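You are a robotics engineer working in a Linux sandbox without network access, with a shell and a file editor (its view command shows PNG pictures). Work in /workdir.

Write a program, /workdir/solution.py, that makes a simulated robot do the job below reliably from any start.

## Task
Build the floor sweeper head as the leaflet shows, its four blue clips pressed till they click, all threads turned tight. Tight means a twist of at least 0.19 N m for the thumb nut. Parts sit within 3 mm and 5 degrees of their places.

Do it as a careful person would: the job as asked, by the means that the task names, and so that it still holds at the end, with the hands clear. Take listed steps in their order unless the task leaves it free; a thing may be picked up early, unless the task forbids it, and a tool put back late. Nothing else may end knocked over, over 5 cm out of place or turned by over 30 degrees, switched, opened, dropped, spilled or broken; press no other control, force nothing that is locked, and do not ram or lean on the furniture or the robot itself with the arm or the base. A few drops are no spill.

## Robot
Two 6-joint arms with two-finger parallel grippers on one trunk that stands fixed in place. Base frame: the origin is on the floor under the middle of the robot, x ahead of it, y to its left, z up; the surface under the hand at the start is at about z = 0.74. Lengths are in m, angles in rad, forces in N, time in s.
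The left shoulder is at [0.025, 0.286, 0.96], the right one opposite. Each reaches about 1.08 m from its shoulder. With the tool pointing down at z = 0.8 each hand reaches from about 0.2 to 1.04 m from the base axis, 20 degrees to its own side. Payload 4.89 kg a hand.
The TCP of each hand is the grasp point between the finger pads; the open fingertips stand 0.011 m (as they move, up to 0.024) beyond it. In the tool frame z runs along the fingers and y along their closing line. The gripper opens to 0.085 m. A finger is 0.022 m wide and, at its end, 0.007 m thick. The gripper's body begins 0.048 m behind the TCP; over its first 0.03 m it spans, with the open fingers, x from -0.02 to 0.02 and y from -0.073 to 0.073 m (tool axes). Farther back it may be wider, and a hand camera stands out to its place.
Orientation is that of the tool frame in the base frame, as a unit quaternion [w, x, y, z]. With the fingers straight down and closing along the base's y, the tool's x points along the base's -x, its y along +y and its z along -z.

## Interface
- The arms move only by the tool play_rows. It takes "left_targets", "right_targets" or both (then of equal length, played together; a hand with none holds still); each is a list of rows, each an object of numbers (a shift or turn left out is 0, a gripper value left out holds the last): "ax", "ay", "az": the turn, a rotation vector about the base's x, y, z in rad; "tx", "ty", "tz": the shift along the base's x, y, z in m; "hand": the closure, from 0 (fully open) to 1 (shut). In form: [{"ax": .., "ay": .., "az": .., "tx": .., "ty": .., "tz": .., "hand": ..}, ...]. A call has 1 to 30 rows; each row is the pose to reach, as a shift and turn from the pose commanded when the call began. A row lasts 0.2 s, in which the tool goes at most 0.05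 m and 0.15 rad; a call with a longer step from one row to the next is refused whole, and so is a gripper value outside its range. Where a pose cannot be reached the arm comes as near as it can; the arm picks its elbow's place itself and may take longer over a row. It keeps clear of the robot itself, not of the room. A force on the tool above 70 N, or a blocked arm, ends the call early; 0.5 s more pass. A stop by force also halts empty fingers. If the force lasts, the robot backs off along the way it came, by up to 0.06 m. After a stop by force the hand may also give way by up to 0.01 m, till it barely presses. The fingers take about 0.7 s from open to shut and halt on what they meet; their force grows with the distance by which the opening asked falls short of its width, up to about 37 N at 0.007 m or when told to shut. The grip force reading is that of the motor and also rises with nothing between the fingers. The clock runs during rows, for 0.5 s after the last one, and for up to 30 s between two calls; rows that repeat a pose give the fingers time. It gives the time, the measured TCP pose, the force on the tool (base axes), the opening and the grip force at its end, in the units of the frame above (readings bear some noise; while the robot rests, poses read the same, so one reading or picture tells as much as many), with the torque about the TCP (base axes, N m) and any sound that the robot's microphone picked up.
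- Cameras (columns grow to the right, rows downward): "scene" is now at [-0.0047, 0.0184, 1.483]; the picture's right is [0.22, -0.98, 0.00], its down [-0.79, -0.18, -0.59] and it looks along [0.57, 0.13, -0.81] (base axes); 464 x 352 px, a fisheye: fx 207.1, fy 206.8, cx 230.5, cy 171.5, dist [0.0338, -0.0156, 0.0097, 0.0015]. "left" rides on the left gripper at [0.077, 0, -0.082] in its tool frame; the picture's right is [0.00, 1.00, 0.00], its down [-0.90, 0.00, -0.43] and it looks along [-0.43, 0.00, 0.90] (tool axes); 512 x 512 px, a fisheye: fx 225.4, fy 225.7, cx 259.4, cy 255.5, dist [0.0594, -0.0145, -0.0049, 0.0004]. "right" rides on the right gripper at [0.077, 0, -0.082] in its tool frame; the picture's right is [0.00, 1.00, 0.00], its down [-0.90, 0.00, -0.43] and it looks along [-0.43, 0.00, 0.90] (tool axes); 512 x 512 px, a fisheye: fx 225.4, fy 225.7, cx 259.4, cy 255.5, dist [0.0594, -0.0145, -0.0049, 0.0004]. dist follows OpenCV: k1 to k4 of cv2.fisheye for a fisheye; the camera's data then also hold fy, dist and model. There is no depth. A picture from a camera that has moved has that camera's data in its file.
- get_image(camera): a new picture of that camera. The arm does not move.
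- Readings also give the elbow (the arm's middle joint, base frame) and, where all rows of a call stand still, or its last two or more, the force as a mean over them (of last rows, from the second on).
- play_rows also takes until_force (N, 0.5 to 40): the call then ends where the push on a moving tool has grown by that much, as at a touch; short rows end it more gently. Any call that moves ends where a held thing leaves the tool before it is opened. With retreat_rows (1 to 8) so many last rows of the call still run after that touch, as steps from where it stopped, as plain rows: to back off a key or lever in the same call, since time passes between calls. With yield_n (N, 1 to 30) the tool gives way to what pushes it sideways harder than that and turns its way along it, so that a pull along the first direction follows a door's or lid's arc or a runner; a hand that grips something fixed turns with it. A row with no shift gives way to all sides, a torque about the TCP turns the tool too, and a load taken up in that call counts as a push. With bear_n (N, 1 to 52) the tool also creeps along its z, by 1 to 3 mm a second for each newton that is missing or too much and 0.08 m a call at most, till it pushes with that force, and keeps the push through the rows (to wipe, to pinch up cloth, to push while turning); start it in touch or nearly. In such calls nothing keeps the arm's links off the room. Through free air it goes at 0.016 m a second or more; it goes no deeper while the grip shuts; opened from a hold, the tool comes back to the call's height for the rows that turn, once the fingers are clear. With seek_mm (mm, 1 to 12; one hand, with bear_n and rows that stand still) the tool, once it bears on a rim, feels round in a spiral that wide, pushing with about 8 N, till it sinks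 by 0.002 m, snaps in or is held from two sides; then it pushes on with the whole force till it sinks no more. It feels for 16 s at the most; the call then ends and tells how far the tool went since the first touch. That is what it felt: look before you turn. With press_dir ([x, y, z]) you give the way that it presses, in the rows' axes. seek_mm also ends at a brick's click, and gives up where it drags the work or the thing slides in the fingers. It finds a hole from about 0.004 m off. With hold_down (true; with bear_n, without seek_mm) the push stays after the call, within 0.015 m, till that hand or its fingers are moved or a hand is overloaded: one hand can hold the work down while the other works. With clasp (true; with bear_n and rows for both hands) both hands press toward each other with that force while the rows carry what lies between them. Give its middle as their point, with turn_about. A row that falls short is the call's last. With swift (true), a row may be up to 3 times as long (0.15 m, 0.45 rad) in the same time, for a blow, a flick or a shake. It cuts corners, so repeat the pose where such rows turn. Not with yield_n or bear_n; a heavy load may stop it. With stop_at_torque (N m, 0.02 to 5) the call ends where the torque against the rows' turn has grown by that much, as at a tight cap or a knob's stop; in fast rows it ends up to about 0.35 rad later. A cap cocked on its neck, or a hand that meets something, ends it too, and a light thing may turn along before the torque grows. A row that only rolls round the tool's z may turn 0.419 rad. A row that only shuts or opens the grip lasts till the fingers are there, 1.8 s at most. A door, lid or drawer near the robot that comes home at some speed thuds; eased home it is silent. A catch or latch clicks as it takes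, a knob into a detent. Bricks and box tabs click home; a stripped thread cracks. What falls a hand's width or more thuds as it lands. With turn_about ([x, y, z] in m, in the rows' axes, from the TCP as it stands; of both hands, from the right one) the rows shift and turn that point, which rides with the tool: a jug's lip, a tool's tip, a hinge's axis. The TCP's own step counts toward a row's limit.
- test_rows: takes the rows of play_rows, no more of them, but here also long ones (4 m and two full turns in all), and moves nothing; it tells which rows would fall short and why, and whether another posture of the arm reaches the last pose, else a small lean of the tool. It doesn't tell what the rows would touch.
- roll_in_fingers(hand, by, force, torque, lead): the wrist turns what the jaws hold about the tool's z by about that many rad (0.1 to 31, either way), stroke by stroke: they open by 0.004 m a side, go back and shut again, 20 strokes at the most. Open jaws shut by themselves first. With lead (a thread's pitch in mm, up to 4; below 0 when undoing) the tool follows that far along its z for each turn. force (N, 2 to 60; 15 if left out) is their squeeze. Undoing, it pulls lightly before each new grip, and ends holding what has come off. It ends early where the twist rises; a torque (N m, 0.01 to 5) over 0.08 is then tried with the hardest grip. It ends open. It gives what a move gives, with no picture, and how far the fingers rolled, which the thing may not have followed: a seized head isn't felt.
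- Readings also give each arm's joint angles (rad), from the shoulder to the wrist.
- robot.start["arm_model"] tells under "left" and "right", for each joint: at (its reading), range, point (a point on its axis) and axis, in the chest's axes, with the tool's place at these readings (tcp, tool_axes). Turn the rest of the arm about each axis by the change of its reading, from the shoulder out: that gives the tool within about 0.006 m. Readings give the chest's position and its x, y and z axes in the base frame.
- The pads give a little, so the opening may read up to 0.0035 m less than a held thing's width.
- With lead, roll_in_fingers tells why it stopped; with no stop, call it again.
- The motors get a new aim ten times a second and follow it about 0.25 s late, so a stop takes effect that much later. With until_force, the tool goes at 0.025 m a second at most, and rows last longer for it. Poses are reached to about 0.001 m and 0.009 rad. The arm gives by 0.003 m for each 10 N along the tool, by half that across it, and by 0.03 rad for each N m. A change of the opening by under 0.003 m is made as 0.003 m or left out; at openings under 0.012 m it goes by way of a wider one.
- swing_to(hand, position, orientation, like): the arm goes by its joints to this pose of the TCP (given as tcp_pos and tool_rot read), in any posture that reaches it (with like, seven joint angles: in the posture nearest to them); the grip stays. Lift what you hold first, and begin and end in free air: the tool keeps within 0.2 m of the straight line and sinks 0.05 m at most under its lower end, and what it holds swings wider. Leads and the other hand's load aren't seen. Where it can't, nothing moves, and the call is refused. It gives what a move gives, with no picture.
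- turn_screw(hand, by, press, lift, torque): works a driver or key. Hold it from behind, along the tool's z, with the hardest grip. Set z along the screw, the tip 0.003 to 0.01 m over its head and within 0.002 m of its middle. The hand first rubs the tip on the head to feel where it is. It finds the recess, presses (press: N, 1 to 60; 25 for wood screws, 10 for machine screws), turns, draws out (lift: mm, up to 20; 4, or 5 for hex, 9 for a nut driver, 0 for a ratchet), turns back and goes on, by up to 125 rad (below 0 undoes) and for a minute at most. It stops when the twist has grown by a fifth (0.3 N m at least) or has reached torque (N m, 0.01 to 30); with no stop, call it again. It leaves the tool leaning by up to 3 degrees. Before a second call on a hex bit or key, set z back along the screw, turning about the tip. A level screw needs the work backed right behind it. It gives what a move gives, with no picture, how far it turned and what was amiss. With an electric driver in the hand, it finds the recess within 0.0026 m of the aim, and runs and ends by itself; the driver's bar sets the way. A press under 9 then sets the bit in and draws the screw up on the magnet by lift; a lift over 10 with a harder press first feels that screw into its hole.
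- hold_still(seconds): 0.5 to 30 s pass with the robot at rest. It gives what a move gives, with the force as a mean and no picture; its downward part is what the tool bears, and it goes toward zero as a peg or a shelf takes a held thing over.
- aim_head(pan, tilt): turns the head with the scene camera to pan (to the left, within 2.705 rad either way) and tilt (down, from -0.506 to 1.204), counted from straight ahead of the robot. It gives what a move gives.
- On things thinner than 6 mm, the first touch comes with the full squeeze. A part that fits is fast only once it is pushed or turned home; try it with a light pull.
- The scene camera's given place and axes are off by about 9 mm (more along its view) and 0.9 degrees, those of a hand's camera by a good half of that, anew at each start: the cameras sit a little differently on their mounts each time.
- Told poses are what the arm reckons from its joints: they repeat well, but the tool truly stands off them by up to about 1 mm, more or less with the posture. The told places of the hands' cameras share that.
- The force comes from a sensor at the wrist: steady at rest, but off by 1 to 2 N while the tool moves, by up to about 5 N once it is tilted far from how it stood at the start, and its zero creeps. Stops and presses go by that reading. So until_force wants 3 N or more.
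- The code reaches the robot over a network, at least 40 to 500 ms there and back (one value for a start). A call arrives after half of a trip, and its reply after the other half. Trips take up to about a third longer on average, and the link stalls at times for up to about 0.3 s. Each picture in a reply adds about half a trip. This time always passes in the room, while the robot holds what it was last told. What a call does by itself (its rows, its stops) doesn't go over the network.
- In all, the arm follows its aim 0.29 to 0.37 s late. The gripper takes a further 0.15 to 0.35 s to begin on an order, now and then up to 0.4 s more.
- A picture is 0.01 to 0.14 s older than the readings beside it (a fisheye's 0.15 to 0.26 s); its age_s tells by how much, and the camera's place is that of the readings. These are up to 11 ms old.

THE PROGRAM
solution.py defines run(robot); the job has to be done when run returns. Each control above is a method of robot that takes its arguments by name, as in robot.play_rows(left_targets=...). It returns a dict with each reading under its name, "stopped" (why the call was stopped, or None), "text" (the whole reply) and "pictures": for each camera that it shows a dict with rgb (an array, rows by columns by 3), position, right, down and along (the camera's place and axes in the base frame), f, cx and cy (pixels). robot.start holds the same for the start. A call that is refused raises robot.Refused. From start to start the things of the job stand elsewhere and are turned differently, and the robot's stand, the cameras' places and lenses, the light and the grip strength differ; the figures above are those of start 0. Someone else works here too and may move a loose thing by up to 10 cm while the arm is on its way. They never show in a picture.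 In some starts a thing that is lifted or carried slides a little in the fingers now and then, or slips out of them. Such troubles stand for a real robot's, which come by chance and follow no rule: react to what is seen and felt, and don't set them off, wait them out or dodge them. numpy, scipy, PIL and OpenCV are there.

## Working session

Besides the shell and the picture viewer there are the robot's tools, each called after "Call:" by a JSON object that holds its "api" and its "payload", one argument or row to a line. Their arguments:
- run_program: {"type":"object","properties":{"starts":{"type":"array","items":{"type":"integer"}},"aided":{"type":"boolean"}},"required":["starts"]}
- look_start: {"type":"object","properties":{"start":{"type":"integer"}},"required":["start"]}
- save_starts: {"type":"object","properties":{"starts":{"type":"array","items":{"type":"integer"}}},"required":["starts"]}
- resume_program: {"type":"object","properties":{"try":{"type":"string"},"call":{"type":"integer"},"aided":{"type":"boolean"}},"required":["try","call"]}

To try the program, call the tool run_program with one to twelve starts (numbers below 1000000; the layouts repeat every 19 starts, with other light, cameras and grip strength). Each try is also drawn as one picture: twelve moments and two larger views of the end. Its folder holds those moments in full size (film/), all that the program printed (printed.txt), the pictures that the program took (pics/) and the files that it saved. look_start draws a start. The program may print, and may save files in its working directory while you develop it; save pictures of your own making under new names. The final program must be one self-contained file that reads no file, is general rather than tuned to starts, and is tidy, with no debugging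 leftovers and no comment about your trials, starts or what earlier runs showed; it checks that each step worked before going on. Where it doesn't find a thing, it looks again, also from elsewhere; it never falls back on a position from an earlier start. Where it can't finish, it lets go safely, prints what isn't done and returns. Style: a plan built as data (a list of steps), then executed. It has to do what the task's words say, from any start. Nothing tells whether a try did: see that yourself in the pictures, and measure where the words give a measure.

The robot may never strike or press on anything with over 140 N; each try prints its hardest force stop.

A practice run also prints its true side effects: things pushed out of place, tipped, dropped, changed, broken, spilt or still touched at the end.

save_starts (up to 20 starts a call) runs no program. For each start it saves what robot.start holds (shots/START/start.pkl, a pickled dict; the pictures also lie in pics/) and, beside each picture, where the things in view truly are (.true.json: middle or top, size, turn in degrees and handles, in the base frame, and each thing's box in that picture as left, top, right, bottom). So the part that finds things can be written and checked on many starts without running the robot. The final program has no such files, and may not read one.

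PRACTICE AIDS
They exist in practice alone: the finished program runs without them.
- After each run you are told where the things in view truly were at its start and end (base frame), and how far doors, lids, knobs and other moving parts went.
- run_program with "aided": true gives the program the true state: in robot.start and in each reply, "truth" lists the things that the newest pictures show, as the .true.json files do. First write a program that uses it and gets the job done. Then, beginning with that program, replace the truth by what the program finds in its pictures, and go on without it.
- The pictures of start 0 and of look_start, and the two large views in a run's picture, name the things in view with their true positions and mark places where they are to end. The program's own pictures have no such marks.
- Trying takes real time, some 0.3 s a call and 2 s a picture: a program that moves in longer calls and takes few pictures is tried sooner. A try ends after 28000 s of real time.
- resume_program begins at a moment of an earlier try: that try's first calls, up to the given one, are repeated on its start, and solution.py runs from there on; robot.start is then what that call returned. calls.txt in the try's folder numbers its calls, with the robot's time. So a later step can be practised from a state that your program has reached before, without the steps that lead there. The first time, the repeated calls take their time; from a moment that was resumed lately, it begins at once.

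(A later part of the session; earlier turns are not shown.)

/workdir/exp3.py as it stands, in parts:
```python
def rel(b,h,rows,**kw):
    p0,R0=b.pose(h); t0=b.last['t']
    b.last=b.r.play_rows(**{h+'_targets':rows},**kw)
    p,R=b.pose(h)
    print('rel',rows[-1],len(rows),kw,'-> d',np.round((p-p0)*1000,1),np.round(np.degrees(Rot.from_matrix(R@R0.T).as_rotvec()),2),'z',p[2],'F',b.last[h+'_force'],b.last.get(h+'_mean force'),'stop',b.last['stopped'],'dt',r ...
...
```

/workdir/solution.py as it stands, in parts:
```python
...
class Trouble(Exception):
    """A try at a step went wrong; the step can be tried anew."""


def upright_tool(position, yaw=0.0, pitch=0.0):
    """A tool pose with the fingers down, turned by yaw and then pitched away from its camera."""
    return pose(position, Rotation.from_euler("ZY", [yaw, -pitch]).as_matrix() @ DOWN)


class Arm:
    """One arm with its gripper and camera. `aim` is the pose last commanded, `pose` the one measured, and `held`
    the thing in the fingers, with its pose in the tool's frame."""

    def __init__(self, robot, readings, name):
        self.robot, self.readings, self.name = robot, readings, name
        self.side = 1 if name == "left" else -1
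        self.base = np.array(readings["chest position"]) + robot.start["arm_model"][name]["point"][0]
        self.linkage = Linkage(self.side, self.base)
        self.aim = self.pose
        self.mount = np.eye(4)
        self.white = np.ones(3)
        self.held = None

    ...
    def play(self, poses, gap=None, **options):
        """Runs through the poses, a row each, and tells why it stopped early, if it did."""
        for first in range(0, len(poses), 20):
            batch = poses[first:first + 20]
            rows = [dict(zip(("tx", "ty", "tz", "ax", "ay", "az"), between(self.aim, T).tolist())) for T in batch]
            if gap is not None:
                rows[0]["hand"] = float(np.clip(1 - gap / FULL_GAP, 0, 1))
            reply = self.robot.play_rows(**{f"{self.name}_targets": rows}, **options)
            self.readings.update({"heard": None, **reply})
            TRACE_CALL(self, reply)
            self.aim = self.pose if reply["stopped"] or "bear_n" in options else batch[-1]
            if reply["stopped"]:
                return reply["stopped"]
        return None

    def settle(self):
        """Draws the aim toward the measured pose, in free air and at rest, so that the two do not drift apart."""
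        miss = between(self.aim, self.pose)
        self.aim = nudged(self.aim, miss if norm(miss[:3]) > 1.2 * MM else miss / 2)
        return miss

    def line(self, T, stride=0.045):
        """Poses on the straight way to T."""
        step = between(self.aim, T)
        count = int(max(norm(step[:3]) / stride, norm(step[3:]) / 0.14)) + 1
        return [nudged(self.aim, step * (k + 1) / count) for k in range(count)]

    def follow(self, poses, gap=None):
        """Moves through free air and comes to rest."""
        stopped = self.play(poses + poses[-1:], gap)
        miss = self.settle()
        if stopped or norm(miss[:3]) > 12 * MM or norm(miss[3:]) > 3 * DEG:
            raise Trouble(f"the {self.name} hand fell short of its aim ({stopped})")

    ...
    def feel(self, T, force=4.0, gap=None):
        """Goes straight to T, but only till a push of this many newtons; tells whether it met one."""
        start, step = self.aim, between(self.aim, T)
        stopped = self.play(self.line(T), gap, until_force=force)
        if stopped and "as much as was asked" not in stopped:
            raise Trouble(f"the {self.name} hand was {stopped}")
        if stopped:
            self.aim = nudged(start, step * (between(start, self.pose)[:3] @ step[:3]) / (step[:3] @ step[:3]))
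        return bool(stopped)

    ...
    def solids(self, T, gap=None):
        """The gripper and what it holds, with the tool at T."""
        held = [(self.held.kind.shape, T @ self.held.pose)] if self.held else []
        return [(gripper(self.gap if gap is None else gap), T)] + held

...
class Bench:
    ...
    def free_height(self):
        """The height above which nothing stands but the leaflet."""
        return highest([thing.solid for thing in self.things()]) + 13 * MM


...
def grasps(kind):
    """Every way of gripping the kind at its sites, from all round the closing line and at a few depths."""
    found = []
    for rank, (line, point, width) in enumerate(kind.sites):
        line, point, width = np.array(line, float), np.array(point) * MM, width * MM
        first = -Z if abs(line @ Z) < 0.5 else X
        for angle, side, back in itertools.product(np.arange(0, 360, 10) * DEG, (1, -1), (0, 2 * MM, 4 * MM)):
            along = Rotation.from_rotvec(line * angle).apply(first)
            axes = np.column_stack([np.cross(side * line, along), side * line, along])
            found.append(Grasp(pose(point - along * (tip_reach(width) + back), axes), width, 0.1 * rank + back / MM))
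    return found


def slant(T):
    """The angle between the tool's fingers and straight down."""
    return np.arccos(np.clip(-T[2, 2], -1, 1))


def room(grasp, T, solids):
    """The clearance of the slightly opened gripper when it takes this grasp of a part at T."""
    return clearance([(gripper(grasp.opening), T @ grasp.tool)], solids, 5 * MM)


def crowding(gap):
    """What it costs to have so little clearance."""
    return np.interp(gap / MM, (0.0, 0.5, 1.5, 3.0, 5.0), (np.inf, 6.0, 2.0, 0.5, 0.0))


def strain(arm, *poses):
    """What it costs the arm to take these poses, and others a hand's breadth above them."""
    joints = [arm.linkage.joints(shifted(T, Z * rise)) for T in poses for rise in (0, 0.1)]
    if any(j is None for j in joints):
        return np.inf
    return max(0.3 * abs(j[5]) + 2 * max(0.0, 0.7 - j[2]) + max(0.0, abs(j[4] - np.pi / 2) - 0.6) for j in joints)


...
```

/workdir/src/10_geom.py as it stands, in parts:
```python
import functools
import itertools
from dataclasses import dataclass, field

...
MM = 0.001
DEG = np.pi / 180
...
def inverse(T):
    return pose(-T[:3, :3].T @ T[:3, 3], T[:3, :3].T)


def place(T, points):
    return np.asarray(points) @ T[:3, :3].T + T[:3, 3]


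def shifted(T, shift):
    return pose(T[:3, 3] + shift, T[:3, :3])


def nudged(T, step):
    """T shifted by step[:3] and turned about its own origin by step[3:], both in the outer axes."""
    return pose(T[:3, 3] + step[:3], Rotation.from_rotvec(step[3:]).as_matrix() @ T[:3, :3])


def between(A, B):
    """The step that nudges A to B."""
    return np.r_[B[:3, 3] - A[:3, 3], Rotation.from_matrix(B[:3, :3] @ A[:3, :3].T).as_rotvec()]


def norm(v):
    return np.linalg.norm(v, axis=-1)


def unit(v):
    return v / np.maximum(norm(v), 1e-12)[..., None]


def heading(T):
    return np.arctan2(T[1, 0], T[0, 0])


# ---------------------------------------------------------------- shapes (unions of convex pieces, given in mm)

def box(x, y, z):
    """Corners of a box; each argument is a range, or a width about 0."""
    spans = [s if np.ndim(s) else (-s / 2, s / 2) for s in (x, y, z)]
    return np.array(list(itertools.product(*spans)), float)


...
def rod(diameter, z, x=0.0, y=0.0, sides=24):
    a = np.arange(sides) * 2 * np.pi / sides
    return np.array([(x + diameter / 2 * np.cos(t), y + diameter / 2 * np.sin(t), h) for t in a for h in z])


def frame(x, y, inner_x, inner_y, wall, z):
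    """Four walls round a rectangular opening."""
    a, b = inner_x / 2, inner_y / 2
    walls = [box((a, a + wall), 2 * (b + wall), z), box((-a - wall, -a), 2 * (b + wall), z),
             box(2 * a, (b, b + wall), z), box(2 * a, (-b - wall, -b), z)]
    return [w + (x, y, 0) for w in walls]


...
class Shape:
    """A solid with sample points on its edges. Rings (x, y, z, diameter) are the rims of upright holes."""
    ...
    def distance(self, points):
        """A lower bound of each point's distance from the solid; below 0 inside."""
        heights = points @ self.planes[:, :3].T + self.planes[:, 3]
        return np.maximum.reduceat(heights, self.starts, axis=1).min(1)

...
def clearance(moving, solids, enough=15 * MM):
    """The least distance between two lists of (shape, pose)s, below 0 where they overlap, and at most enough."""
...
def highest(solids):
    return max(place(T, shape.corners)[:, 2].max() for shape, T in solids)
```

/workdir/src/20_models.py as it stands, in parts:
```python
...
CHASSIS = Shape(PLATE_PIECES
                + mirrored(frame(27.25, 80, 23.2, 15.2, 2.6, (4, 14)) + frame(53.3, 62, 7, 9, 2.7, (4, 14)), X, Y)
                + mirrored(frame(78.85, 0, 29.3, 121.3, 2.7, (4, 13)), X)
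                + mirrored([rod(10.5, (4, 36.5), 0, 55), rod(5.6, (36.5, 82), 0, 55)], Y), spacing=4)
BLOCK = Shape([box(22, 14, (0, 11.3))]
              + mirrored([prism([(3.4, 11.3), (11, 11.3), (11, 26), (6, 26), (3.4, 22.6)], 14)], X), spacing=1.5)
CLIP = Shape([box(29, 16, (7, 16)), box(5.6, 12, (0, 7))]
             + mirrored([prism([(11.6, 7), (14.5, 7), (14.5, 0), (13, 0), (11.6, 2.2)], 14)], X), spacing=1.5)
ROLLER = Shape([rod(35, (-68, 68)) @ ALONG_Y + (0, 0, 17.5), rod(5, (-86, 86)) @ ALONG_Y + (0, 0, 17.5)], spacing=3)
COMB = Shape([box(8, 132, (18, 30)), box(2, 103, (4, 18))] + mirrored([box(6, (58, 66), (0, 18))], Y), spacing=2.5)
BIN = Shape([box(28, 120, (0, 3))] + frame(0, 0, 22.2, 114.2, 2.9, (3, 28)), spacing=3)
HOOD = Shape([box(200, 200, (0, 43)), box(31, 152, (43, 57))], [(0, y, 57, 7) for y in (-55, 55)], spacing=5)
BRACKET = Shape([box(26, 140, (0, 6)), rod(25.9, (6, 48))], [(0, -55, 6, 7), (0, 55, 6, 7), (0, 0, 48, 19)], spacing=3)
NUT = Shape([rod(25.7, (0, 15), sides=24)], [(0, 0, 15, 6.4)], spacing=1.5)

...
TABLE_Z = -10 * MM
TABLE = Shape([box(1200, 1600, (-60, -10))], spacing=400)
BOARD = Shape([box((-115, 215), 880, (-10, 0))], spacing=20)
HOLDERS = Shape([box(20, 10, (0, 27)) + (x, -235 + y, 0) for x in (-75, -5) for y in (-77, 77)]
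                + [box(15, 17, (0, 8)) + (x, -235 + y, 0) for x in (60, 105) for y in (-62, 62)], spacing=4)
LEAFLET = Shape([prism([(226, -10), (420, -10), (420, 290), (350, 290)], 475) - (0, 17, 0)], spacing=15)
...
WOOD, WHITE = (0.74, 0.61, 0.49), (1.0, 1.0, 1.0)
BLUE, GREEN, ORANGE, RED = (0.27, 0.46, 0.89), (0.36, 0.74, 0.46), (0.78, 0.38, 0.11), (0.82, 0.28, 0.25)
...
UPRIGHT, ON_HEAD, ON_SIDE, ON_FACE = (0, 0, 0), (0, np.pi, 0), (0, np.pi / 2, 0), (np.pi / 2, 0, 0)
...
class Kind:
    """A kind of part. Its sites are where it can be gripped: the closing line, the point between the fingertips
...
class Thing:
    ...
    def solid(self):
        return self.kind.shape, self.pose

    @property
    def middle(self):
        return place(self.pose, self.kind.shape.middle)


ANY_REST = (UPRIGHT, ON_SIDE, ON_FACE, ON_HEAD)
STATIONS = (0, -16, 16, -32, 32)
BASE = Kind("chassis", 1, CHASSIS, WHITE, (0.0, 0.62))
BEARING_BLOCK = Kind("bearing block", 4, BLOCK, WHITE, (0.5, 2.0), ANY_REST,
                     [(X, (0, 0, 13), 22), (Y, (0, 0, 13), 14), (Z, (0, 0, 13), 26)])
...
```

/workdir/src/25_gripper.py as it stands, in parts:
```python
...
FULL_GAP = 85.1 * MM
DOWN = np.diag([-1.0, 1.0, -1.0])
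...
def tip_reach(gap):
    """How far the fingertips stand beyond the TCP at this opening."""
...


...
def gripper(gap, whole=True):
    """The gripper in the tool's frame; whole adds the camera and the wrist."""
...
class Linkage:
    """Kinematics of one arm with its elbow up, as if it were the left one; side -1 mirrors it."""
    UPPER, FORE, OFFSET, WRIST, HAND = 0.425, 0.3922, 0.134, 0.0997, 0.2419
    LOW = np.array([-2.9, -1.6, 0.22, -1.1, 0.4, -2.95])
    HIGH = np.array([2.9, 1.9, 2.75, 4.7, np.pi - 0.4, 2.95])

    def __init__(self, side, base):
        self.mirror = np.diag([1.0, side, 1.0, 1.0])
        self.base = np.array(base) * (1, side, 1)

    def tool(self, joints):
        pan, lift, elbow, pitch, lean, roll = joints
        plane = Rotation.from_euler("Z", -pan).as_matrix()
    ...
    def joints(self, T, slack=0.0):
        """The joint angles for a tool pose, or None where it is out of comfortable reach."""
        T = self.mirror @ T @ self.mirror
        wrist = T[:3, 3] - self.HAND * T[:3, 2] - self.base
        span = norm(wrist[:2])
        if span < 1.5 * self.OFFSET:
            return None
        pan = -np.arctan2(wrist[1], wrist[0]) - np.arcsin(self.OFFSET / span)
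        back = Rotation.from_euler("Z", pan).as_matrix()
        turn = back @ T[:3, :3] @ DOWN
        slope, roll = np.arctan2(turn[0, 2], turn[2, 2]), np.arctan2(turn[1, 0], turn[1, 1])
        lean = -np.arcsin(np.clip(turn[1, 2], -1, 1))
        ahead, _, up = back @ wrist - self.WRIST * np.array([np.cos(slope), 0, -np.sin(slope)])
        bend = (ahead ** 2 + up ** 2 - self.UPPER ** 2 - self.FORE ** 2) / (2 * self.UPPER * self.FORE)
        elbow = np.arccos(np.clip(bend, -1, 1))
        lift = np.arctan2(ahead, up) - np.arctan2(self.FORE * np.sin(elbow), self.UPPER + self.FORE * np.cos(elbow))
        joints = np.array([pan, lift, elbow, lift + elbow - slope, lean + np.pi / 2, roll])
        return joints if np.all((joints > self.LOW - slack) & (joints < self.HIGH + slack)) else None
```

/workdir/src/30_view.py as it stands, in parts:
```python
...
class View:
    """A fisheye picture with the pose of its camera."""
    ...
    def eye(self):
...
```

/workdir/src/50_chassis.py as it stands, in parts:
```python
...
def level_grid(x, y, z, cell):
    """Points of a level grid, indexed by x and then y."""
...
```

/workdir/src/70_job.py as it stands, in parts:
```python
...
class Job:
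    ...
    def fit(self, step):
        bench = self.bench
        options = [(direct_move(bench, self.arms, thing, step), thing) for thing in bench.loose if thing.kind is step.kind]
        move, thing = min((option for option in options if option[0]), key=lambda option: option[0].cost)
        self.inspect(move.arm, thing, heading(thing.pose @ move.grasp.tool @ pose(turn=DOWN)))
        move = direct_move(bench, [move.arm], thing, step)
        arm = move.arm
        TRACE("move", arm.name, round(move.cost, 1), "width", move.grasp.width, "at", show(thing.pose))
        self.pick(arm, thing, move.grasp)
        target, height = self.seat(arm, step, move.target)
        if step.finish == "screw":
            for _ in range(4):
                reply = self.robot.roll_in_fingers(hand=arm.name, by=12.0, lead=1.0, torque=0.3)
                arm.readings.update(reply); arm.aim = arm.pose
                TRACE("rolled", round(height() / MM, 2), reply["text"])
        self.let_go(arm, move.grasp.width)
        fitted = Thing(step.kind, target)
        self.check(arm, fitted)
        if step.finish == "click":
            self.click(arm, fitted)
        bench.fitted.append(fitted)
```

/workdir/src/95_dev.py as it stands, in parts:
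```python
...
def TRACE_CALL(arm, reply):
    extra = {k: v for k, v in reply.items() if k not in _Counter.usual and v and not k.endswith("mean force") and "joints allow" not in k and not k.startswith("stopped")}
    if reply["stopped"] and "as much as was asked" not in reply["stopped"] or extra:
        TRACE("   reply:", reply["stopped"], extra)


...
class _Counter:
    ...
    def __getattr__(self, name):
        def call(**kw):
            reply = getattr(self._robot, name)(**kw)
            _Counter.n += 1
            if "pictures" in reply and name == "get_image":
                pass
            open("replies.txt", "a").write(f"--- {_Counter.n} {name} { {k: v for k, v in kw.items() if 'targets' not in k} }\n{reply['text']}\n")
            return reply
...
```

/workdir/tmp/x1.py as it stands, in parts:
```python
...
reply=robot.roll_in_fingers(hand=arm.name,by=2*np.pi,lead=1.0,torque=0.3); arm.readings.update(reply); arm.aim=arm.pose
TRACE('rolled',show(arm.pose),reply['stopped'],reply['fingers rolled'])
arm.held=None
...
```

```bash
cd /workdir && python - <<'E'
def sub(p,*pairs):
    s=open(p).read()
    for a,b in pairs:
        assert s.count(a)==1,(p,a,s.count(a))
        s=s.replace(a,b)
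    open(p,'w').write(s)
sub('src/10_geom.py',
('''def heading(T):
    return np.arctan2(T[1, 0], T[0, 0])
''','''def heading(T):
    return np.arctan2(T[1, 0], T[0, 0])


def tilt(T):
    """The angle between the pose's z and straight up."""
    return np.arccos(np.clip(T[2, 2], -1, 1))
'''))
s=open('src/20_models.py').read()
i=s.index('ANY_REST =')
s=s[:i]+'''ANY_REST, LONG_REST = (UPRIGHT, ON_SIDE, ON_FACE, ON_HEAD), (UPRIGHT, ON_SIDE, ON_HEAD)
STATIONS = (0, -16, 16, -32, 32)
BASE = Kind("chassis", 1, CHASSIS, WHITE, (0.0, 0.62))
BEARING_BLOCK = Kind("bearing block", 4, BLOCK, WHITE, (0.5, 2.0), ANY_REST,
                     [(X, (0, 0, 15), 22), (Y, (0, 0, 15), 14), (Z, (0, 0, 13), 26)])
BRUSH_ROLLER = Kind("brush roller", 2, ROLLER, WHITE, (0.0, 0.38), sites=[(X, (0, y, 13.5), 35) for y in STATIONS])
BEARING_CLIP = Kind("bearing clip", 4, CLIP, BLUE, rests=ANY_REST,
                    sites=[(X, (0, 0, 8), 29), (Y, (0, 0, 10), 16), (Z, (0, 0, 8), 16)])
ROLLER_COMB = Kind("roller comb", 2, COMB, GREEN, rests=LONG_REST,
                   sites=[(X, (0, y, 24.5), 8) for y in STATIONS] + [(Z, (0, y, 15), 30) for y in (-60, 60)])
DUST_BOX = Kind("dust box", 2, BIN, ORANGE, rests=LONG_REST,
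                sites=[(X, (x, y, 14), 2.9) for y in STATIONS for x in (-12.55, 12.55)]
                + [(line, (0, y, 14), 28) for line in (X, Z) for y in (-40, 40)])
SWEEPER_HOOD = Kind("hood", 1, HOOD, RED, sites=[(X, (0, 0, 47.5), 32)])
POLE_BRACKET = Kind("pole bracket", 1, BRACKET, WHITE, (0.1, 2.0), (UPRIGHT, ON_SIDE),
                    [(X, (0, y, 4.5), 26) for y in (0, -16, 16)] + [(Z, (0, y, 4), 8) for y in (-50, 50)])
THUMB_NUT = Kind("thumb nut", 2, NUT, WHITE, (0.0, 0.36), LONG_REST,
                 [((np.cos(a), np.sin(a), 0), (0, 0, 6), 25.6) for a in np.arange(8) * np.pi / 8])
LARGEST_FIRST = [SWEEPER_HOOD, BRUSH_ROLLER, DUST_BOX, ROLLER_COMB, POLE_BRACKET, BEARING_CLIP, THUMB_NUT,
                 BEARING_BLOCK]
'''
open('src/20_models.py','w').write(s)
sub('src/20_models.py',
('rod(5.6, (36.5, 82), 0, 55)','rod(5.4, (36.5, 82.5), 0, 55)'),
('box(31, 152, (43, 57))','box(31.6, 152, (43, 57))'),
('BRACKET = Shape([box(26, 140, (0, 6)), rod(25.9, (6, 48))], [(0, -55, 6, 7), (0, 55, 6, 7), (0, 0, 48, 19)], spacing=3)',
 'BRACKET = Shape([box(26, 140, (0, 8)), rod(25.9, (8, 48))], [(0, -55, 8, 7), (0, 55, 8, 7), (0, 0, 48, 19)], spacing=3)'),
('NUT = Shape([rod(25.7, (0, 15), sides=24)], [(0, 0, 15, 6.4)], spacing=1.5)','NUT = Shape([rod(15.5, (0, 4.3)), rod(25.6, (4.3, 14.7))], [(0, 0, 14.7, 6.4)], spacing=1.5)'),
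('''    def middle(self):
        return place(self.pose, self.kind.shape.middle)
''','''    def middle(self):
        return place(self.pose, self.kind.shape.middle)

    def fills(self, T):
        """Whether the thing takes up the same room as it would at T."""
        shape = self.kind.shape
        return shape.distance(place(inverse(T) @ self.pose, shape.corners)).max() < 2 * MM + shape.radius / 100
'''))
sub('src/25_gripper.py',
('''        ahead, _, up = back @ wrist - self.WRIST * np.array([np.cos(slope), 0, -np.sin(slope)])
''','''        ahead, _, up = back @ wrist - self.WRIST * np.array([np.cos(slope), 0, -np.sin(slope)])
        if self.base[2] + up < self.LOWEST_WRIST - slack / 10:
            return None
'''),
('''0.0997, 0.2419
''','''0.0997, 0.2419
    LOWEST_WRIST = 0.885
'''))
E
cat > src/40_arm.py <<'E'


# ---------------------------------------------------------------- moving and sensing

class Trouble(Exception):
    """A try at a step went wrong; the step can be tried anew."""


def upright_tool(position, yaw=0.0, pitch=0.0):
    """A tool pose with the fingers down, turned by yaw and then pitched away from its camera."""
    return pose(position, Rotation.from_euler("ZY", [yaw, -pitch]).as_matrix() @ DOWN)


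def tool_yaw(T):
    return heading(T @ pose(turn=DOWN))


def backed(T, distance):
    """The tool pose T drawn back along its fingers."""
    return T @ pose(-distance * Z)


class Arm:
    """One arm with its gripper and camera. `aim` is the pose last commanded, `pose` the one measured, and `held`
    the thing in the fingers, with its pose in the tool's frame."""

    def __init__(self, robot, readings, name):
        self.robot, self.readings, self.name = robot, readings, name
        self.side = 1 if name == "left" else -1
        self.base = np.array(readings["chest position"]) + robot.start["arm_model"][name]["point"][0]
        self.linkage = Linkage(self.side, self.base)
        self.aim = self.pose
        self.mount, self.white = np.eye(4), np.ones(3)
        self.partner = self.held = self.grasp = None
        self.sounds = ""

    @property
    def pose(self):
        turn = Rotation.from_quat(np.roll(self.readings[f"{self.name}_tool_rot"], -1))
        return pose(self.readings[f"{self.name}_tcp_pos"], turn.as_matrix())

    @property
    def gap(self):
        return self.readings[f"{self.name}_finger_gap"]

    def spans(self, width):
        """Whether the fingers stand as they would on a thing this wide."""
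        return max(0.8 * MM, width - 4 * MM) < self.gap < width + 1.5 * MM

    def reaches(self, *poses):
        return all(self.linkage.joints(T) is not None for T in poses)

    def call(self, control, **arguments):
        try:
            reply = getattr(self.robot, control)(**arguments)
        except self.robot.Refused as refusal:
            raise Trouble(f"{control} was refused: {refusal}") from None
        self.readings.update(reply)
        self.sounds += str(reply.get("heard", ""))
        TRACE_CALL(self, reply)
        return reply

    def play(self, poses, gap=None, **options):
        """Runs through the poses, a row each, and tells why it stopped early, if it did."""
        for first in range(0, len(poses), 20):
            batch = poses[first:first + 20]
            rows = [dict(zip(("tx", "ty", "tz", "ax", "ay", "az"), between(self.aim, T).tolist())) for T in batch]
            if gap is not None:
                rows[0]["hand"] = float(np.clip(1 - gap / FULL_GAP, 0, 1))
            stopped = self.call("play_rows", **{f"{self.name}_targets": rows}, **options)["stopped"]
            self.aim = self.pose if stopped else batch[-1]
            if stopped:
                return stopped
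        return None

    def settle(self):
        """Draws the aim toward the measured pose, in free air and at rest, so that the two do not drift apart."""
        miss = between(self.aim, self.pose)
        self.aim = nudged(self.aim, miss if norm(miss[:3]) > 1.2 * MM or norm(miss[3:]) > DEG else miss / 2)
        return miss

    def line(self, T):
        """Poses on the straight way to T."""
        step = between(self.aim, T)
        count = int(max(norm(step[:3]) / 0.045, norm(step[3:]) / 0.14)) + 1
        return [nudged(self.aim, step * (k + 1) / count) for k in range(count)]

    def route(self, start, goal, raised):
        """Poses on the way by the joints from start to goal; `raised` lifts a pose clear of the bench."""
        ends = [raised(start), raised(goal)]
        first, last = (self.linkage.joints(T, slack=0.15) for T in ends)
        if first is None or last is None:
            return None
        floor = min(T[2, 3] for T in ends)
        way = [self.linkage.tool(first + (last - first) * f) for f in np.linspace(0, 1, 40)]
        way = [start] + [raised(shifted(T, Z * max(0.0, floor - T[2, 3]))) for T in way] + [goal]
        steps = np.array([between(A, B) for A, B in zip(way, way[1:])])
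        clock = np.r_[0, np.cumsum(np.maximum(norm(steps[:, :3]) / 0.045, norm(steps[:, 3:]) / 0.135) + 1e-9)]
        spans = [(a, b) for a, b in itertools.pairwise(clock[[0, 1, -2, -1]]) if b - a > 0.02]
        ticks = [t for a, b in spans for t in np.linspace(a, b, int(b - a) + 2)[1:]]
        legs = np.minimum(np.searchsorted(clock, ticks) - 1, len(steps) - 1)
        poses = [nudged(way[i], steps[i] * (t - clock[i]) / (clock[i + 1] - clock[i])) for i, t in zip(legs, ticks)]
        return poses[:-1] + [goal]

    def follow(self, poses, gap=None):
        """Moves through free air and comes to rest."""
        stopped = self.play(poses + poses[-1:], gap)
        miss = self.settle()
        if stopped or norm(miss[:3]) > 12 * MM or norm(miss[3:]) > 3 * DEG:
            raise Trouble(f"the {self.name} hand fell short of its aim ({stopped or 'out of reach'})")

    def move(self, T, gap=None):
        self.follow(self.line(T), gap)

    def feel(self, T, force=4.0):
        """Goes straight to T, but only till a push of this many newtons; tells whether it met one."""
        start, step = self.aim, between(self.aim, T)
        stopped = self.play(self.line(T), until_force=force)
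        if stopped and "as much as was asked" not in stopped:
            raise Trouble(f"the {self.name} hand was {stopped}")
        if stopped:
            done = between(start, self.pose)[:3] @ step[:3] / (step[:3] @ step[:3] + 1e-12)
            self.aim = nudged(start, step * np.clip(done, 0, 1))
        return bool(stopped)

    def press(self, force, rows=4, **options):
        """Pushes straight down on the spot. The command then lies as deep as the arm gives under the push."""
        if not self.play([self.aim] * rows, bear_n=force, press_dir=[0, 0, -1], **options):
            self.aim = shifted(self.pose, -0.5 * MM * force * Z)

    def roll(self, angle, torque):
        """Turns a nut between the fingers; gives how far they turned and why they stopped."""
        reply = self.call("roll_in_fingers", hand=self.name, by=angle, lead=float(np.sign(angle)), torque=torque)
        self.aim = self.pose
        return abs(reply.get("fingers rolled", 0.0)), reply["stopped"] or ""

    def grip(self, gap):
        self.play([self.aim], gap)

    def take(self, thing, grasp):
        """Shuts the fingers, which stand round the thing."""
        self.grip(0.0)
        if not self.spans(grasp.width):
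            raise Trouble(f"the fingers did not close on the {thing.kind.name} as they should")
        ideal = inverse(grasp.tool)
        off_centre = between(ideal, inverse(self.pose) @ thing.pose)[:3] * (1, 0, 1)
        self.held, self.grasp = Thing(thing.kind, shifted(ideal, off_centre)), grasp

    def release(self):
        """Opens the fingers a little; gives what they held, where it is."""
        thing, self.held = self.carried, None
        self.grip(max(self.gap + 5 * MM, 12 * MM))
        return thing

    @property
    def carried(self):
        """The held thing with its pose in the base frame."""
        return self.held and Thing(self.held.kind, self.pose @ self.held.pose)

    def solids(self, T, gap=None):
        """The gripper and what it holds, with the tool at T."""
        held = [(self.held.kind.shape, T @ self.held.pose)] if self.held else []
        return [(gripper(self.gap if gap is None else gap), T)] + held

    def look(self):
        view = View(self.call("get_image", camera=self.name)["pictures"][self.name], self.mount, self.white)
        view.blockers = [(gripper(self.gap + 2 * MM * bool(self.held), whole=False), self.pose)]
        return view
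E
cat > src/60_plan.py <<'E'


# ---------------------------------------------------------------- what stands on the bench, and how to grip it

class Bench:
    """The board, the chassis, the parts fitted to it (by step) and the loose ones, as far as they are known."""

    def __init__(self, board):
        self.board, self.chassis = board, Thing(BASE, board)
        self.fitted, self.loose = {}, []
        self.inspected = None  # the arm and the thing that it has just looked at
        self.doubts = []  # tool poses at which a grip has failed

    def things(self, *without):
        return [thing for thing in (self.chassis, *self.fitted.values(), *self.loose) if thing not in without]

    def solids(self, *without):
        fixtures = [(shape, self.board) for shape in (TABLE, BOARD, HOLDERS, LEAFLET)]
        return fixtures + [thing.solid for thing in self.things(*without)]

    def missing(self, kind):
        return kind.number - sum(thing.kind is kind for thing in self.things())

    def strays(self):
        """The loose things that lie on the chassis."""
        return [thing for thing in self.loose
                if np.abs(place(inverse(self.chassis.pose), thing.middle)[:2]).max() < 0.1]

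    def seat(self, step, yaw=0.0, height=0.0):
        return self.chassis.pose @ pose(np.array(step.seat) * MM + Z * height, Z * yaw)

    def correct(self, chassis):
        """Takes the chassis, with all that is fitted to it, to stand level at this pose."""
        change = pose(chassis[:3, 3], heading(chassis) * Z) @ inverse(self.chassis.pose)
        for thing in (self.chassis, *self.fitted.values()):
            thing.pose = change @ thing.pose

    @property
    def free_height(self):
        """The height above which nothing stands but the leaflet."""
        return highest([thing.solid for thing in self.things()]) + 13 * MM


@dataclass(eq=False)
class Grasp:
    """The tool's pose in the frame of a kind of part, the width between the fingers, and what speaks against it."""
    kind: Kind
    tool: np.ndarray
    width: float
    cost: float

    @property
    def opening(self):
        return max(self.width + 4 * MM, 12 * MM)

    @functools.cached_property
    def own_room(self):
        return self.room(np.eye(4), [(self.kind.shape, np.eye(4))])

    def room(self, T, solids):
        """The clearance of the slightly opened gripper when it takes this grasp of a part at T."""
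        return clearance([(gripper(self.opening), T @ self.tool)], solids, 5 * MM)


@functools.lru_cache(maxsize=None)
def grasps(kind):
    """Every way of gripping the kind at its sites, from all round the closing line and at a few depths."""
    found = []
    for rank, (line, point, width) in enumerate(kind.sites):
        line, point, width = np.array(line, float), np.array(point) * MM, width * MM
        first = -Z if abs(line @ Z) < 0.5 else X
        for angle, side, back in itertools.product(np.arange(0, 360, 10) * DEG, (1, -1), (0, 2, 4, 6)):
            along = Rotation.from_rotvec(line * angle).apply(first)
            axes = np.column_stack([np.cross(side * line, along), side * line, along])
            tool = pose(point - along * (tip_reach(width) + (back - 2.5) * MM), axes)
            found.append(Grasp(kind, tool, width, 0.1 * rank + back))
    return found


def slant(T):
    """The angle between the tool's fingers and straight down."""
    return np.pi - tilt(T)


def fitting_grasps(kind, steepest=1 * DEG):
    """The grasps from above that can put the kind on its seat."""
    return [grasp for grasp in grasps(kind) if slant(grasp.tool) < steepest and grasp.own_room > MM]


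def crowding(gap):
    """What it costs to have so little clearance."""
    return np.interp(gap / MM, (0.0, 0.5, 1.5, 3.0, 5.0), (np.inf, 6.0, 1.5, 0.5, 0.0))


def strain(arm, *poses):
    """What it costs the arm to take these poses, and others a hand's breadth above them."""
    joints = [arm.linkage.joints(shifted(T, Z * rise)) for T in poses for rise in (0, 0.1)]
    if any(j is None for j in joints):
        return np.inf
    return max(0.3 * abs(j[5]) + 2 * max(0.0, 0.7 - j[2]) + max(0.0, abs(j[4] - np.pi / 2) - 0.6) for j in joints)


# ---------------------------------------------------------------- choosing the next move

DETOUR = 6.0


@dataclass
class Move:
    """An arm takes a thing by a grasp. It may hand it to the other arm, which takes a second grasp of it at a
    meeting pose. Then the thing goes on its seat, turned by yaw, or else to a place on the board."""
    cost: float
    arm: Arm
    thing: Thing
    grasp: Grasp
    yaw: float = 0.0
    place: np.ndarray = None
    second: Grasp = None
    meeting: np.ndarray = None


def cheapest(moves):
    return min((move for move in moves if move and np.isfinite(move.cost)), key=lambda move: move.cost, default=None)


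def takings(bench, arms, thing, choices, solids):
    """The moves by which an arm can take the thing where it lies with one of these grasps, the cheapest first."""
    moves = []
    for grasp in choices:
        T = thing.pose @ grasp.tool
        if slant(T) > 56 * DEG or abs(T[2, 1]) > 0.3 or grasp.own_room < MM:
            continue
        extras = [strain(arm, T) - 1.5 * arm.side * (T[1, 3] - bench.board[1, 3]) - 2 * (bench.inspected == (arm, thing))
                  for arm in arms]
        if np.isfinite(min(extras)):
            doubt = sum(np.abs(between(T, failed) / np.repeat((4 * MM, 15 * DEG), 3)).max() < 1 for failed in bench.doubts)
            cost = grasp.cost + crowding(grasp.room(thing.pose, solids)) + 4 * doubt
            moves += [Move(cost + extra, arm, thing, grasp) for arm, extra in zip(arms, extras)]
    return sorted((move for move in moves if np.isfinite(move.cost)), key=lambda move: move.cost)


def seating(bench, arm, grasp, step, solids):
    """The cost and the yaw of the best way round in which the arm can seat a part that it holds by this grasp."""
    options = [(np.inf, 0.0)]
    for yaw in np.arange(step.ways) * 2 * np.pi / step.ways:
        target = bench.seat(step, yaw, (step.drop + step.proud) * MM)
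        cost = strain(arm, target @ grasp.tool) + 6 * slant(grasp.tool)
        if np.isfinite(cost):
            options.append((cost + crowding(grasp.room(target, solids)), yaw))
    return min(options)


def direct_move(bench, arms, thing, step, solids):
    """The best way of taking the thing straight to its seat."""
    best = None
    for steepest in (1 * DEG, 31 * DEG):
        for move in takings(bench, arms, thing, fitting_grasps(thing.kind, steepest), solids):
            if best is None or move.cost < best.cost:
                more, yaw = seating(bench, move.arm, move.grasp, step, solids)
                best = cheapest([best, replace(move, cost=move.cost + more, yaw=yaw)])
        if best:
            break
    return best


def meeting(giver, first, second):
    """The cost and the part's pose at which the two hands best hold it by these grasps, each from its own side."""
    across, centre = unit(first.tool[:3, 2] - second.tool[:3, 2]), (first.tool[:3, 3] + second.tool[:3, 3]) / 2
    options = [(np.inf, None)]
    for yaw in np.array([0, -20, 20, -40, 40]) * DEG:
        line = -giver.side * np.array([-np.sin(yaw), np.cos(yaw), 0])
        lined_up = Rotation.align_vectors([line], [across])[0]
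        for spin, x in itertools.product(np.arange(0, 360, 15) * DEG, (0.48, 0.6)):
            turn = (Rotation.from_rotvec(line * spin) * lined_up).as_matrix()
            T = pose(np.array([x, 0.0, 1.02]) - turn @ centre, turn)
            giving, taking = T @ first.tool, T @ second.tool
            steepest = max(slant(giving), slant(taking))
            if steepest < 95 * DEG:
                cost = strain(giver, giving, backed(giving, 0.1)) + steepest
                if np.isfinite(cost):
                    options.append((cost + strain(giver.partner, taking, backed(taking, 0.1)), T))
    return min(options, key=lambda option: option[0])


def handover_move(bench, arms, thing, step, solids):
    """The best way of getting a long thing that lies on its side or head to its seat, by way of the other hand."""
    if thing.kind.shape.radius < 50 * MM or tilt(thing.pose) < 45 * DEG:
        return None
    seats = {(arm, grasp): seating(bench, arm.partner, grasp, step, solids)
             for arm in arms for grasp in fitting_grasps(thing.kind) if grasp.cost < 2}
    pairs = []
    for move in takings(bench, arms, thing, grasps(thing.kind), solids):
        lean = 3 * slant(thing.pose @ move.grasp.tool)
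        pairs += [replace(move, cost=DETOUR + move.cost + lean + second.cost + cost, second=second, yaw=yaw)
                  for (arm, second), (cost, yaw) in seats.items() if arm is move.arm and np.isfinite(cost)]
    found = []
    for move in sorted(pairs, key=lambda move: move.cost)[:400]:
        apart = clearance(*([(gripper(grasp.opening + 8 * MM), grasp.tool)] for grasp in (move.grasp, move.second)))
        if apart > 10 * MM and len(found) < 8:
            cost, T = meeting(move.arm, move.grasp, move.second)
            found += [replace(move, cost=move.cost + cost / 2, meeting=T)] * bool(np.isfinite(cost))
    return cheapest(found)


def resting_poses(grasp):
    """The rests in which a part held by this grasp can be set down, the most upright first."""
    rests = [resting(grasp.kind, rest) @ pose(turn=half * Z) for rest in grasp.kind.rests for half in (0, np.pi)]
    level = [T for T in rests if slant(T @ grasp.tool) < 52 * DEG and abs((T @ grasp.tool)[2, 1]) < 0.05]
    return sorted(level, key=tilt)


def free_place(bench, arm, grasp, rest, solids):
    """A pose on the board, with room all round, at which the arm can set a part down in this rest."""
    shape = grasp.kind.shape
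    spots = level_grid((-0.08, 0.19), (-0.39, 0.4), 0.0, 0.03).reshape(-1, 3)
    points = place(bench.board, spots + 3 * MM * Z)
    free = np.min([solid.distance(place(inverse(T), points)) for solid, T in solids[2:]], 0)
    merit = np.minimum(free, shape.radius + 0.05) - 0.06 * norm(spots - (-0.03, 0.15 * arm.side, 0))
    for spot in spots[np.argsort(-merit)[:30]]:
        turned = [pose(spot, Z * yaw) @ rest for yaw in np.arange(0, 360, 30) * DEG]
        on_board = [bench.board @ T for T in turned if BOARD.distance(place(T, shape.corners) * (1, 1, 0) - 5 * MM * Z).max() < -4 * MM]
        costs = [strain(arm, T @ grasp.tool) for T in on_board]
        for T in (on_board[i] for i in np.argsort(costs) if np.isfinite(costs[i])):
            if clearance([(shape, T)], solids[2:]) > 12 * MM and grasp.room(T, solids[2:]) > 4 * MM and grasp.room(T, solids[:2]) > MM:
                return T
    return None


def side_move(bench, arms, thing, solids):
    """The best way of setting the thing down at a free place, as nearly upright as one grasp can get it."""
    options = []
    for move in takings(bench, arms, thing, grasps(thing.kind), solids):
        for rest in resting_poses(move.grasp)[:1]:
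            floor = crowding(move.grasp.room(rest, [(TABLE, pose(-TABLE_Z * Z))]) - 0.5 * MM)
            lean = max(slant(T @ move.grasp.tool) for T in (thing.pose, rest))
            options += [(round(tilt(rest)), DETOUR + move.cost + floor + lean, move, rest)] * bool(np.isfinite(floor))
    for _, cost, move, rest in sorted(options, key=lambda option: option[:2])[:10]:
        spot = free_place(bench, move.arm, move.grasp, rest, solids)
        if spot is not None:
            return replace(move, cost=cost, place=spot)
    return None


def own_move(bench, arms, thing, step, solids):
    """The best move of the thing itself: to its seat, by one hand or two, or else to a better place and rest."""
    move = direct_move(bench, arms, thing, step, solids) or handover_move(bench, arms, thing, step, solids)
    if move is None or move.cost > DETOUR + 2 and move.second is None:
        aside = side_move(bench, arms, thing, solids)
        onward = aside and direct_move(bench, arms, Thing(thing.kind, aside.place), step, solids)
        move = cheapest([move, aside and replace(aside, cost=aside.cost + (onward.cost if onward else DETOUR))])
    return move


def clearing_move(bench, arms, thing, step):
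    """The best way of taking a loose neighbour away that hampers the thing."""
    gaps = {other: clearance([thing.solid], [other.solid], 0.05) for other in bench.loose if other is not thing}
    moves = []
    for other in sorted((other for other in gaps if gaps[other] < 0.045), key=gaps.get)[:3]:
        aside = side_move(bench, arms, other, bench.solids(other))
        if aside:
            onward = own_move(bench, arms, thing, step, bench.solids(thing, other))
            moves.append(replace(aside, cost=aside.cost + (onward.cost if onward else 5 * DETOUR + gaps[other] / MM)))
    return cheapest(moves)


def next_move(bench, arms, step):
    """The best move toward doing the step; what lies on the chassis comes first."""
    strays = bench.strays()
    things = [thing for thing in strays or bench.loose if thing.kind is step.kind]
    if strays and not things:
        return cheapest(side_move(bench, arms, thing, bench.solids(thing)) for thing in strays)
    move = cheapest(direct_move(bench, arms, thing, step, bench.solids(thing)) for thing in things)
    if move is None or move.cost > DETOUR + 2:
        move = cheapest(own_move(bench, arms, thing, step, bench.solids(thing)) for thing in things)
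    if move is None or move.cost > DETOUR + 2:
        move = cheapest([move] + [clearing_move(bench, arms, thing, step) for thing in things])
    return move
E
cat > src/65_steps.py <<'E'


# ---------------------------------------------------------------- the plan

@dataclass(eq=False)
class Step:
    """One part to be fitted. All in mm: seat is its place in the chassis's frame; entry is how far above the seat it
    first meets what takes it, drop how far above the seat it is let go, and proud how far above the seat it comes
    to rest before its finish. It fits in so many ways round, and it may cover what was fitted before."""
    kind: Kind
    seat: tuple
    entry: float
    drop: float = 0.0
    proud: float = 0.0
    finish: str = None
    ways: int = 2
    covers: bool = False

    def __str__(self):
        return f"{self.kind.name} at x {self.seat[0]:g}, y {self.seat[1]:g} mm on the chassis"


CORNERS = [(x, y) for y in (80, -80) for x in (27.25, -27.25)]
PLAN = ([Step(BEARING_BLOCK, (x, y, 4), entry=10) for x, y in CORNERS]
        + [Step(BRUSH_ROLLER, (x, 0, 1.4), entry=14) for x in (27.25, -27.25)]
        + [Step(BEARING_CLIP, (x, y, 23.3), entry=7, proud=1.2, finish="click") for x, y in CORNERS]
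        + [Step(ROLLER_COMB, (x, 0, 4), entry=10, drop=6.5) for x in (53.3, -53.3)]
        + [Step(DUST_BOX, (x, 0, 4), entry=9) for x in (78.85, -78.85)]
        + [Step(SWEEPER_HOOD, (0, 0, 4.3), entry=78, covers=True), Step(POLE_BRACKET, (0, 0, 61.5), entry=21)]
        + [Step(THUMB_NUT, (0, y, 69.7), entry=13, proud=6.3, finish="screw", ways=8) for y in (55, -55)])

CLICK_FORCES = (28, 36)  # N
TIGHT = 0.28  # N m
MOST_TROUBLES, MOST_MOVES = 8, 24  # for each step
E
sed -i 's/from dataclasses import dataclass, field/from dataclasses import dataclass, field, replace/; s/^import functools/import collections\nimport functools/' src/10_geom.py; head -12 src/10_geom.py; cat build.sh v4.py col.py | head -60
```

```text
import collections
import functools
import itertools
from dataclasses import dataclass, field, replace

import cv2
import numpy as np
from scipy import ndimage
from scipy.optimize import least_squares
from scipy.spatial import ConvexHull
from scipy.spatial.transform import Rotation

#!/bin/bash
cd /workdir; cat src/[0-9]*.py > solution.py; python3 -m py_compile solution.py; wc -l solution.py
from col import *
def prepared(s,tags=('survey',)):
    d=pk(f'tmp/sv{s}.pkl'); C=d['C']; V=[]
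    for arm in ('left','right'):
        w=table_white(views_of(d,['cal'],d['mounts'],arm),C)
        for v in views_of(d,tags,d['mounts'],arm): v.rgb=(v.rgb/w).astype(np.float32); V.append(v)
    return d,C,V
if __name__=='__main__':
    d,C,V=prepared(int(sys.argv[1]))
    ims=[]
    for k in (4,5,7,10):
        v=V[k]; ims.append(np.clip(v.rgb,0,255).astype(np.uint8)[:400])
        t=time.time()
        ims.append(np.stack([paint(v,K,C)*127+128 for K in (BEARING_BLOCK,BRUSH_ROLLER,POLE_BRACKET)],-1).astype(np.uint8)[:400])
        ims.append(np.stack([np.maximum(paint(v,DUST_BOX,C),paint(v,SWEEPER_HOOD,C)-0.6)*127+128,paint(v,ROLLER_COMB,C)*127+128,paint(v,BEARING_CLIP,C)*127+128],-1).astype(np.uint8)[:400])
        print(time.time()-t)
    save('tmp/a.png',grid(ims,3))
from prep import *
def truths(d):
    out={}
    for e in d['data']:
        tr=e['truth']; tr=tr['things'] if isinstance(tr,dict) else tr
        for t in tr or []: out[(t['name'],tuple(t['centre']))]=t
    return list(out.values())
if __name__=='__main__':
  for p in sorted(glob.glob('tmp/sv*.pkl')):
    d=pk(p); C=d['C']; T=truths(d)
    if p.endswith('sv0.pkl'): print(T[0], len(T))
    for arm in ('left','right'):
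        V=views_of(d,['survey','cal'],d['mounts'],arm)
        def col(P):
            out=[]
            for v in V:
                ok=v.clear(P)&(norm(P-v.eye)<0.4)
                if ok.sum()>0.3*len(P): out.append(np.median(v.sample(v.rgb,v.project(P[ok])[None])[0],0))
            return np.array(out).reshape(-1,3)
        tab=col(place(C,level_grid((-0.2,-0.14),(-0.2,0.2),-0.01,0.01).reshape(-1,3)))
        wood=col(place(C,level_grid((-0.11,0.2),(-0.4,0.4),0,0.01).reshape(-1,3)))
        w=np.median(tab,0)
        s=f"{p[4:8]} {arm[0]} tab {w.round()} sd {tab[:,1].std():.0f} wood {(np.median(wood,0)/w).round(2)}"
        for name,dz,off in (('bearing block',.013,.0075),('bearing clip',.008,0),('roller comb',.015,0),('dust box',-.011,0),('sweeper hood',.028,0),('thumb nut',.0075,.008)):
            cs=[]
            for t in T:
                if t['name']==name:
                    a=np.radians(t.get('turn_deg',t.get('turn',0)))+np.pi/2
                    cs+=list(col(np.array([t['centre']])+[off*np.cos(a),off*np.sin(a),dz]))
            s+=f" {name.split()[1]} {(np.median(cs,0)/w).round(2) if cs else None}"
        print(s)
```

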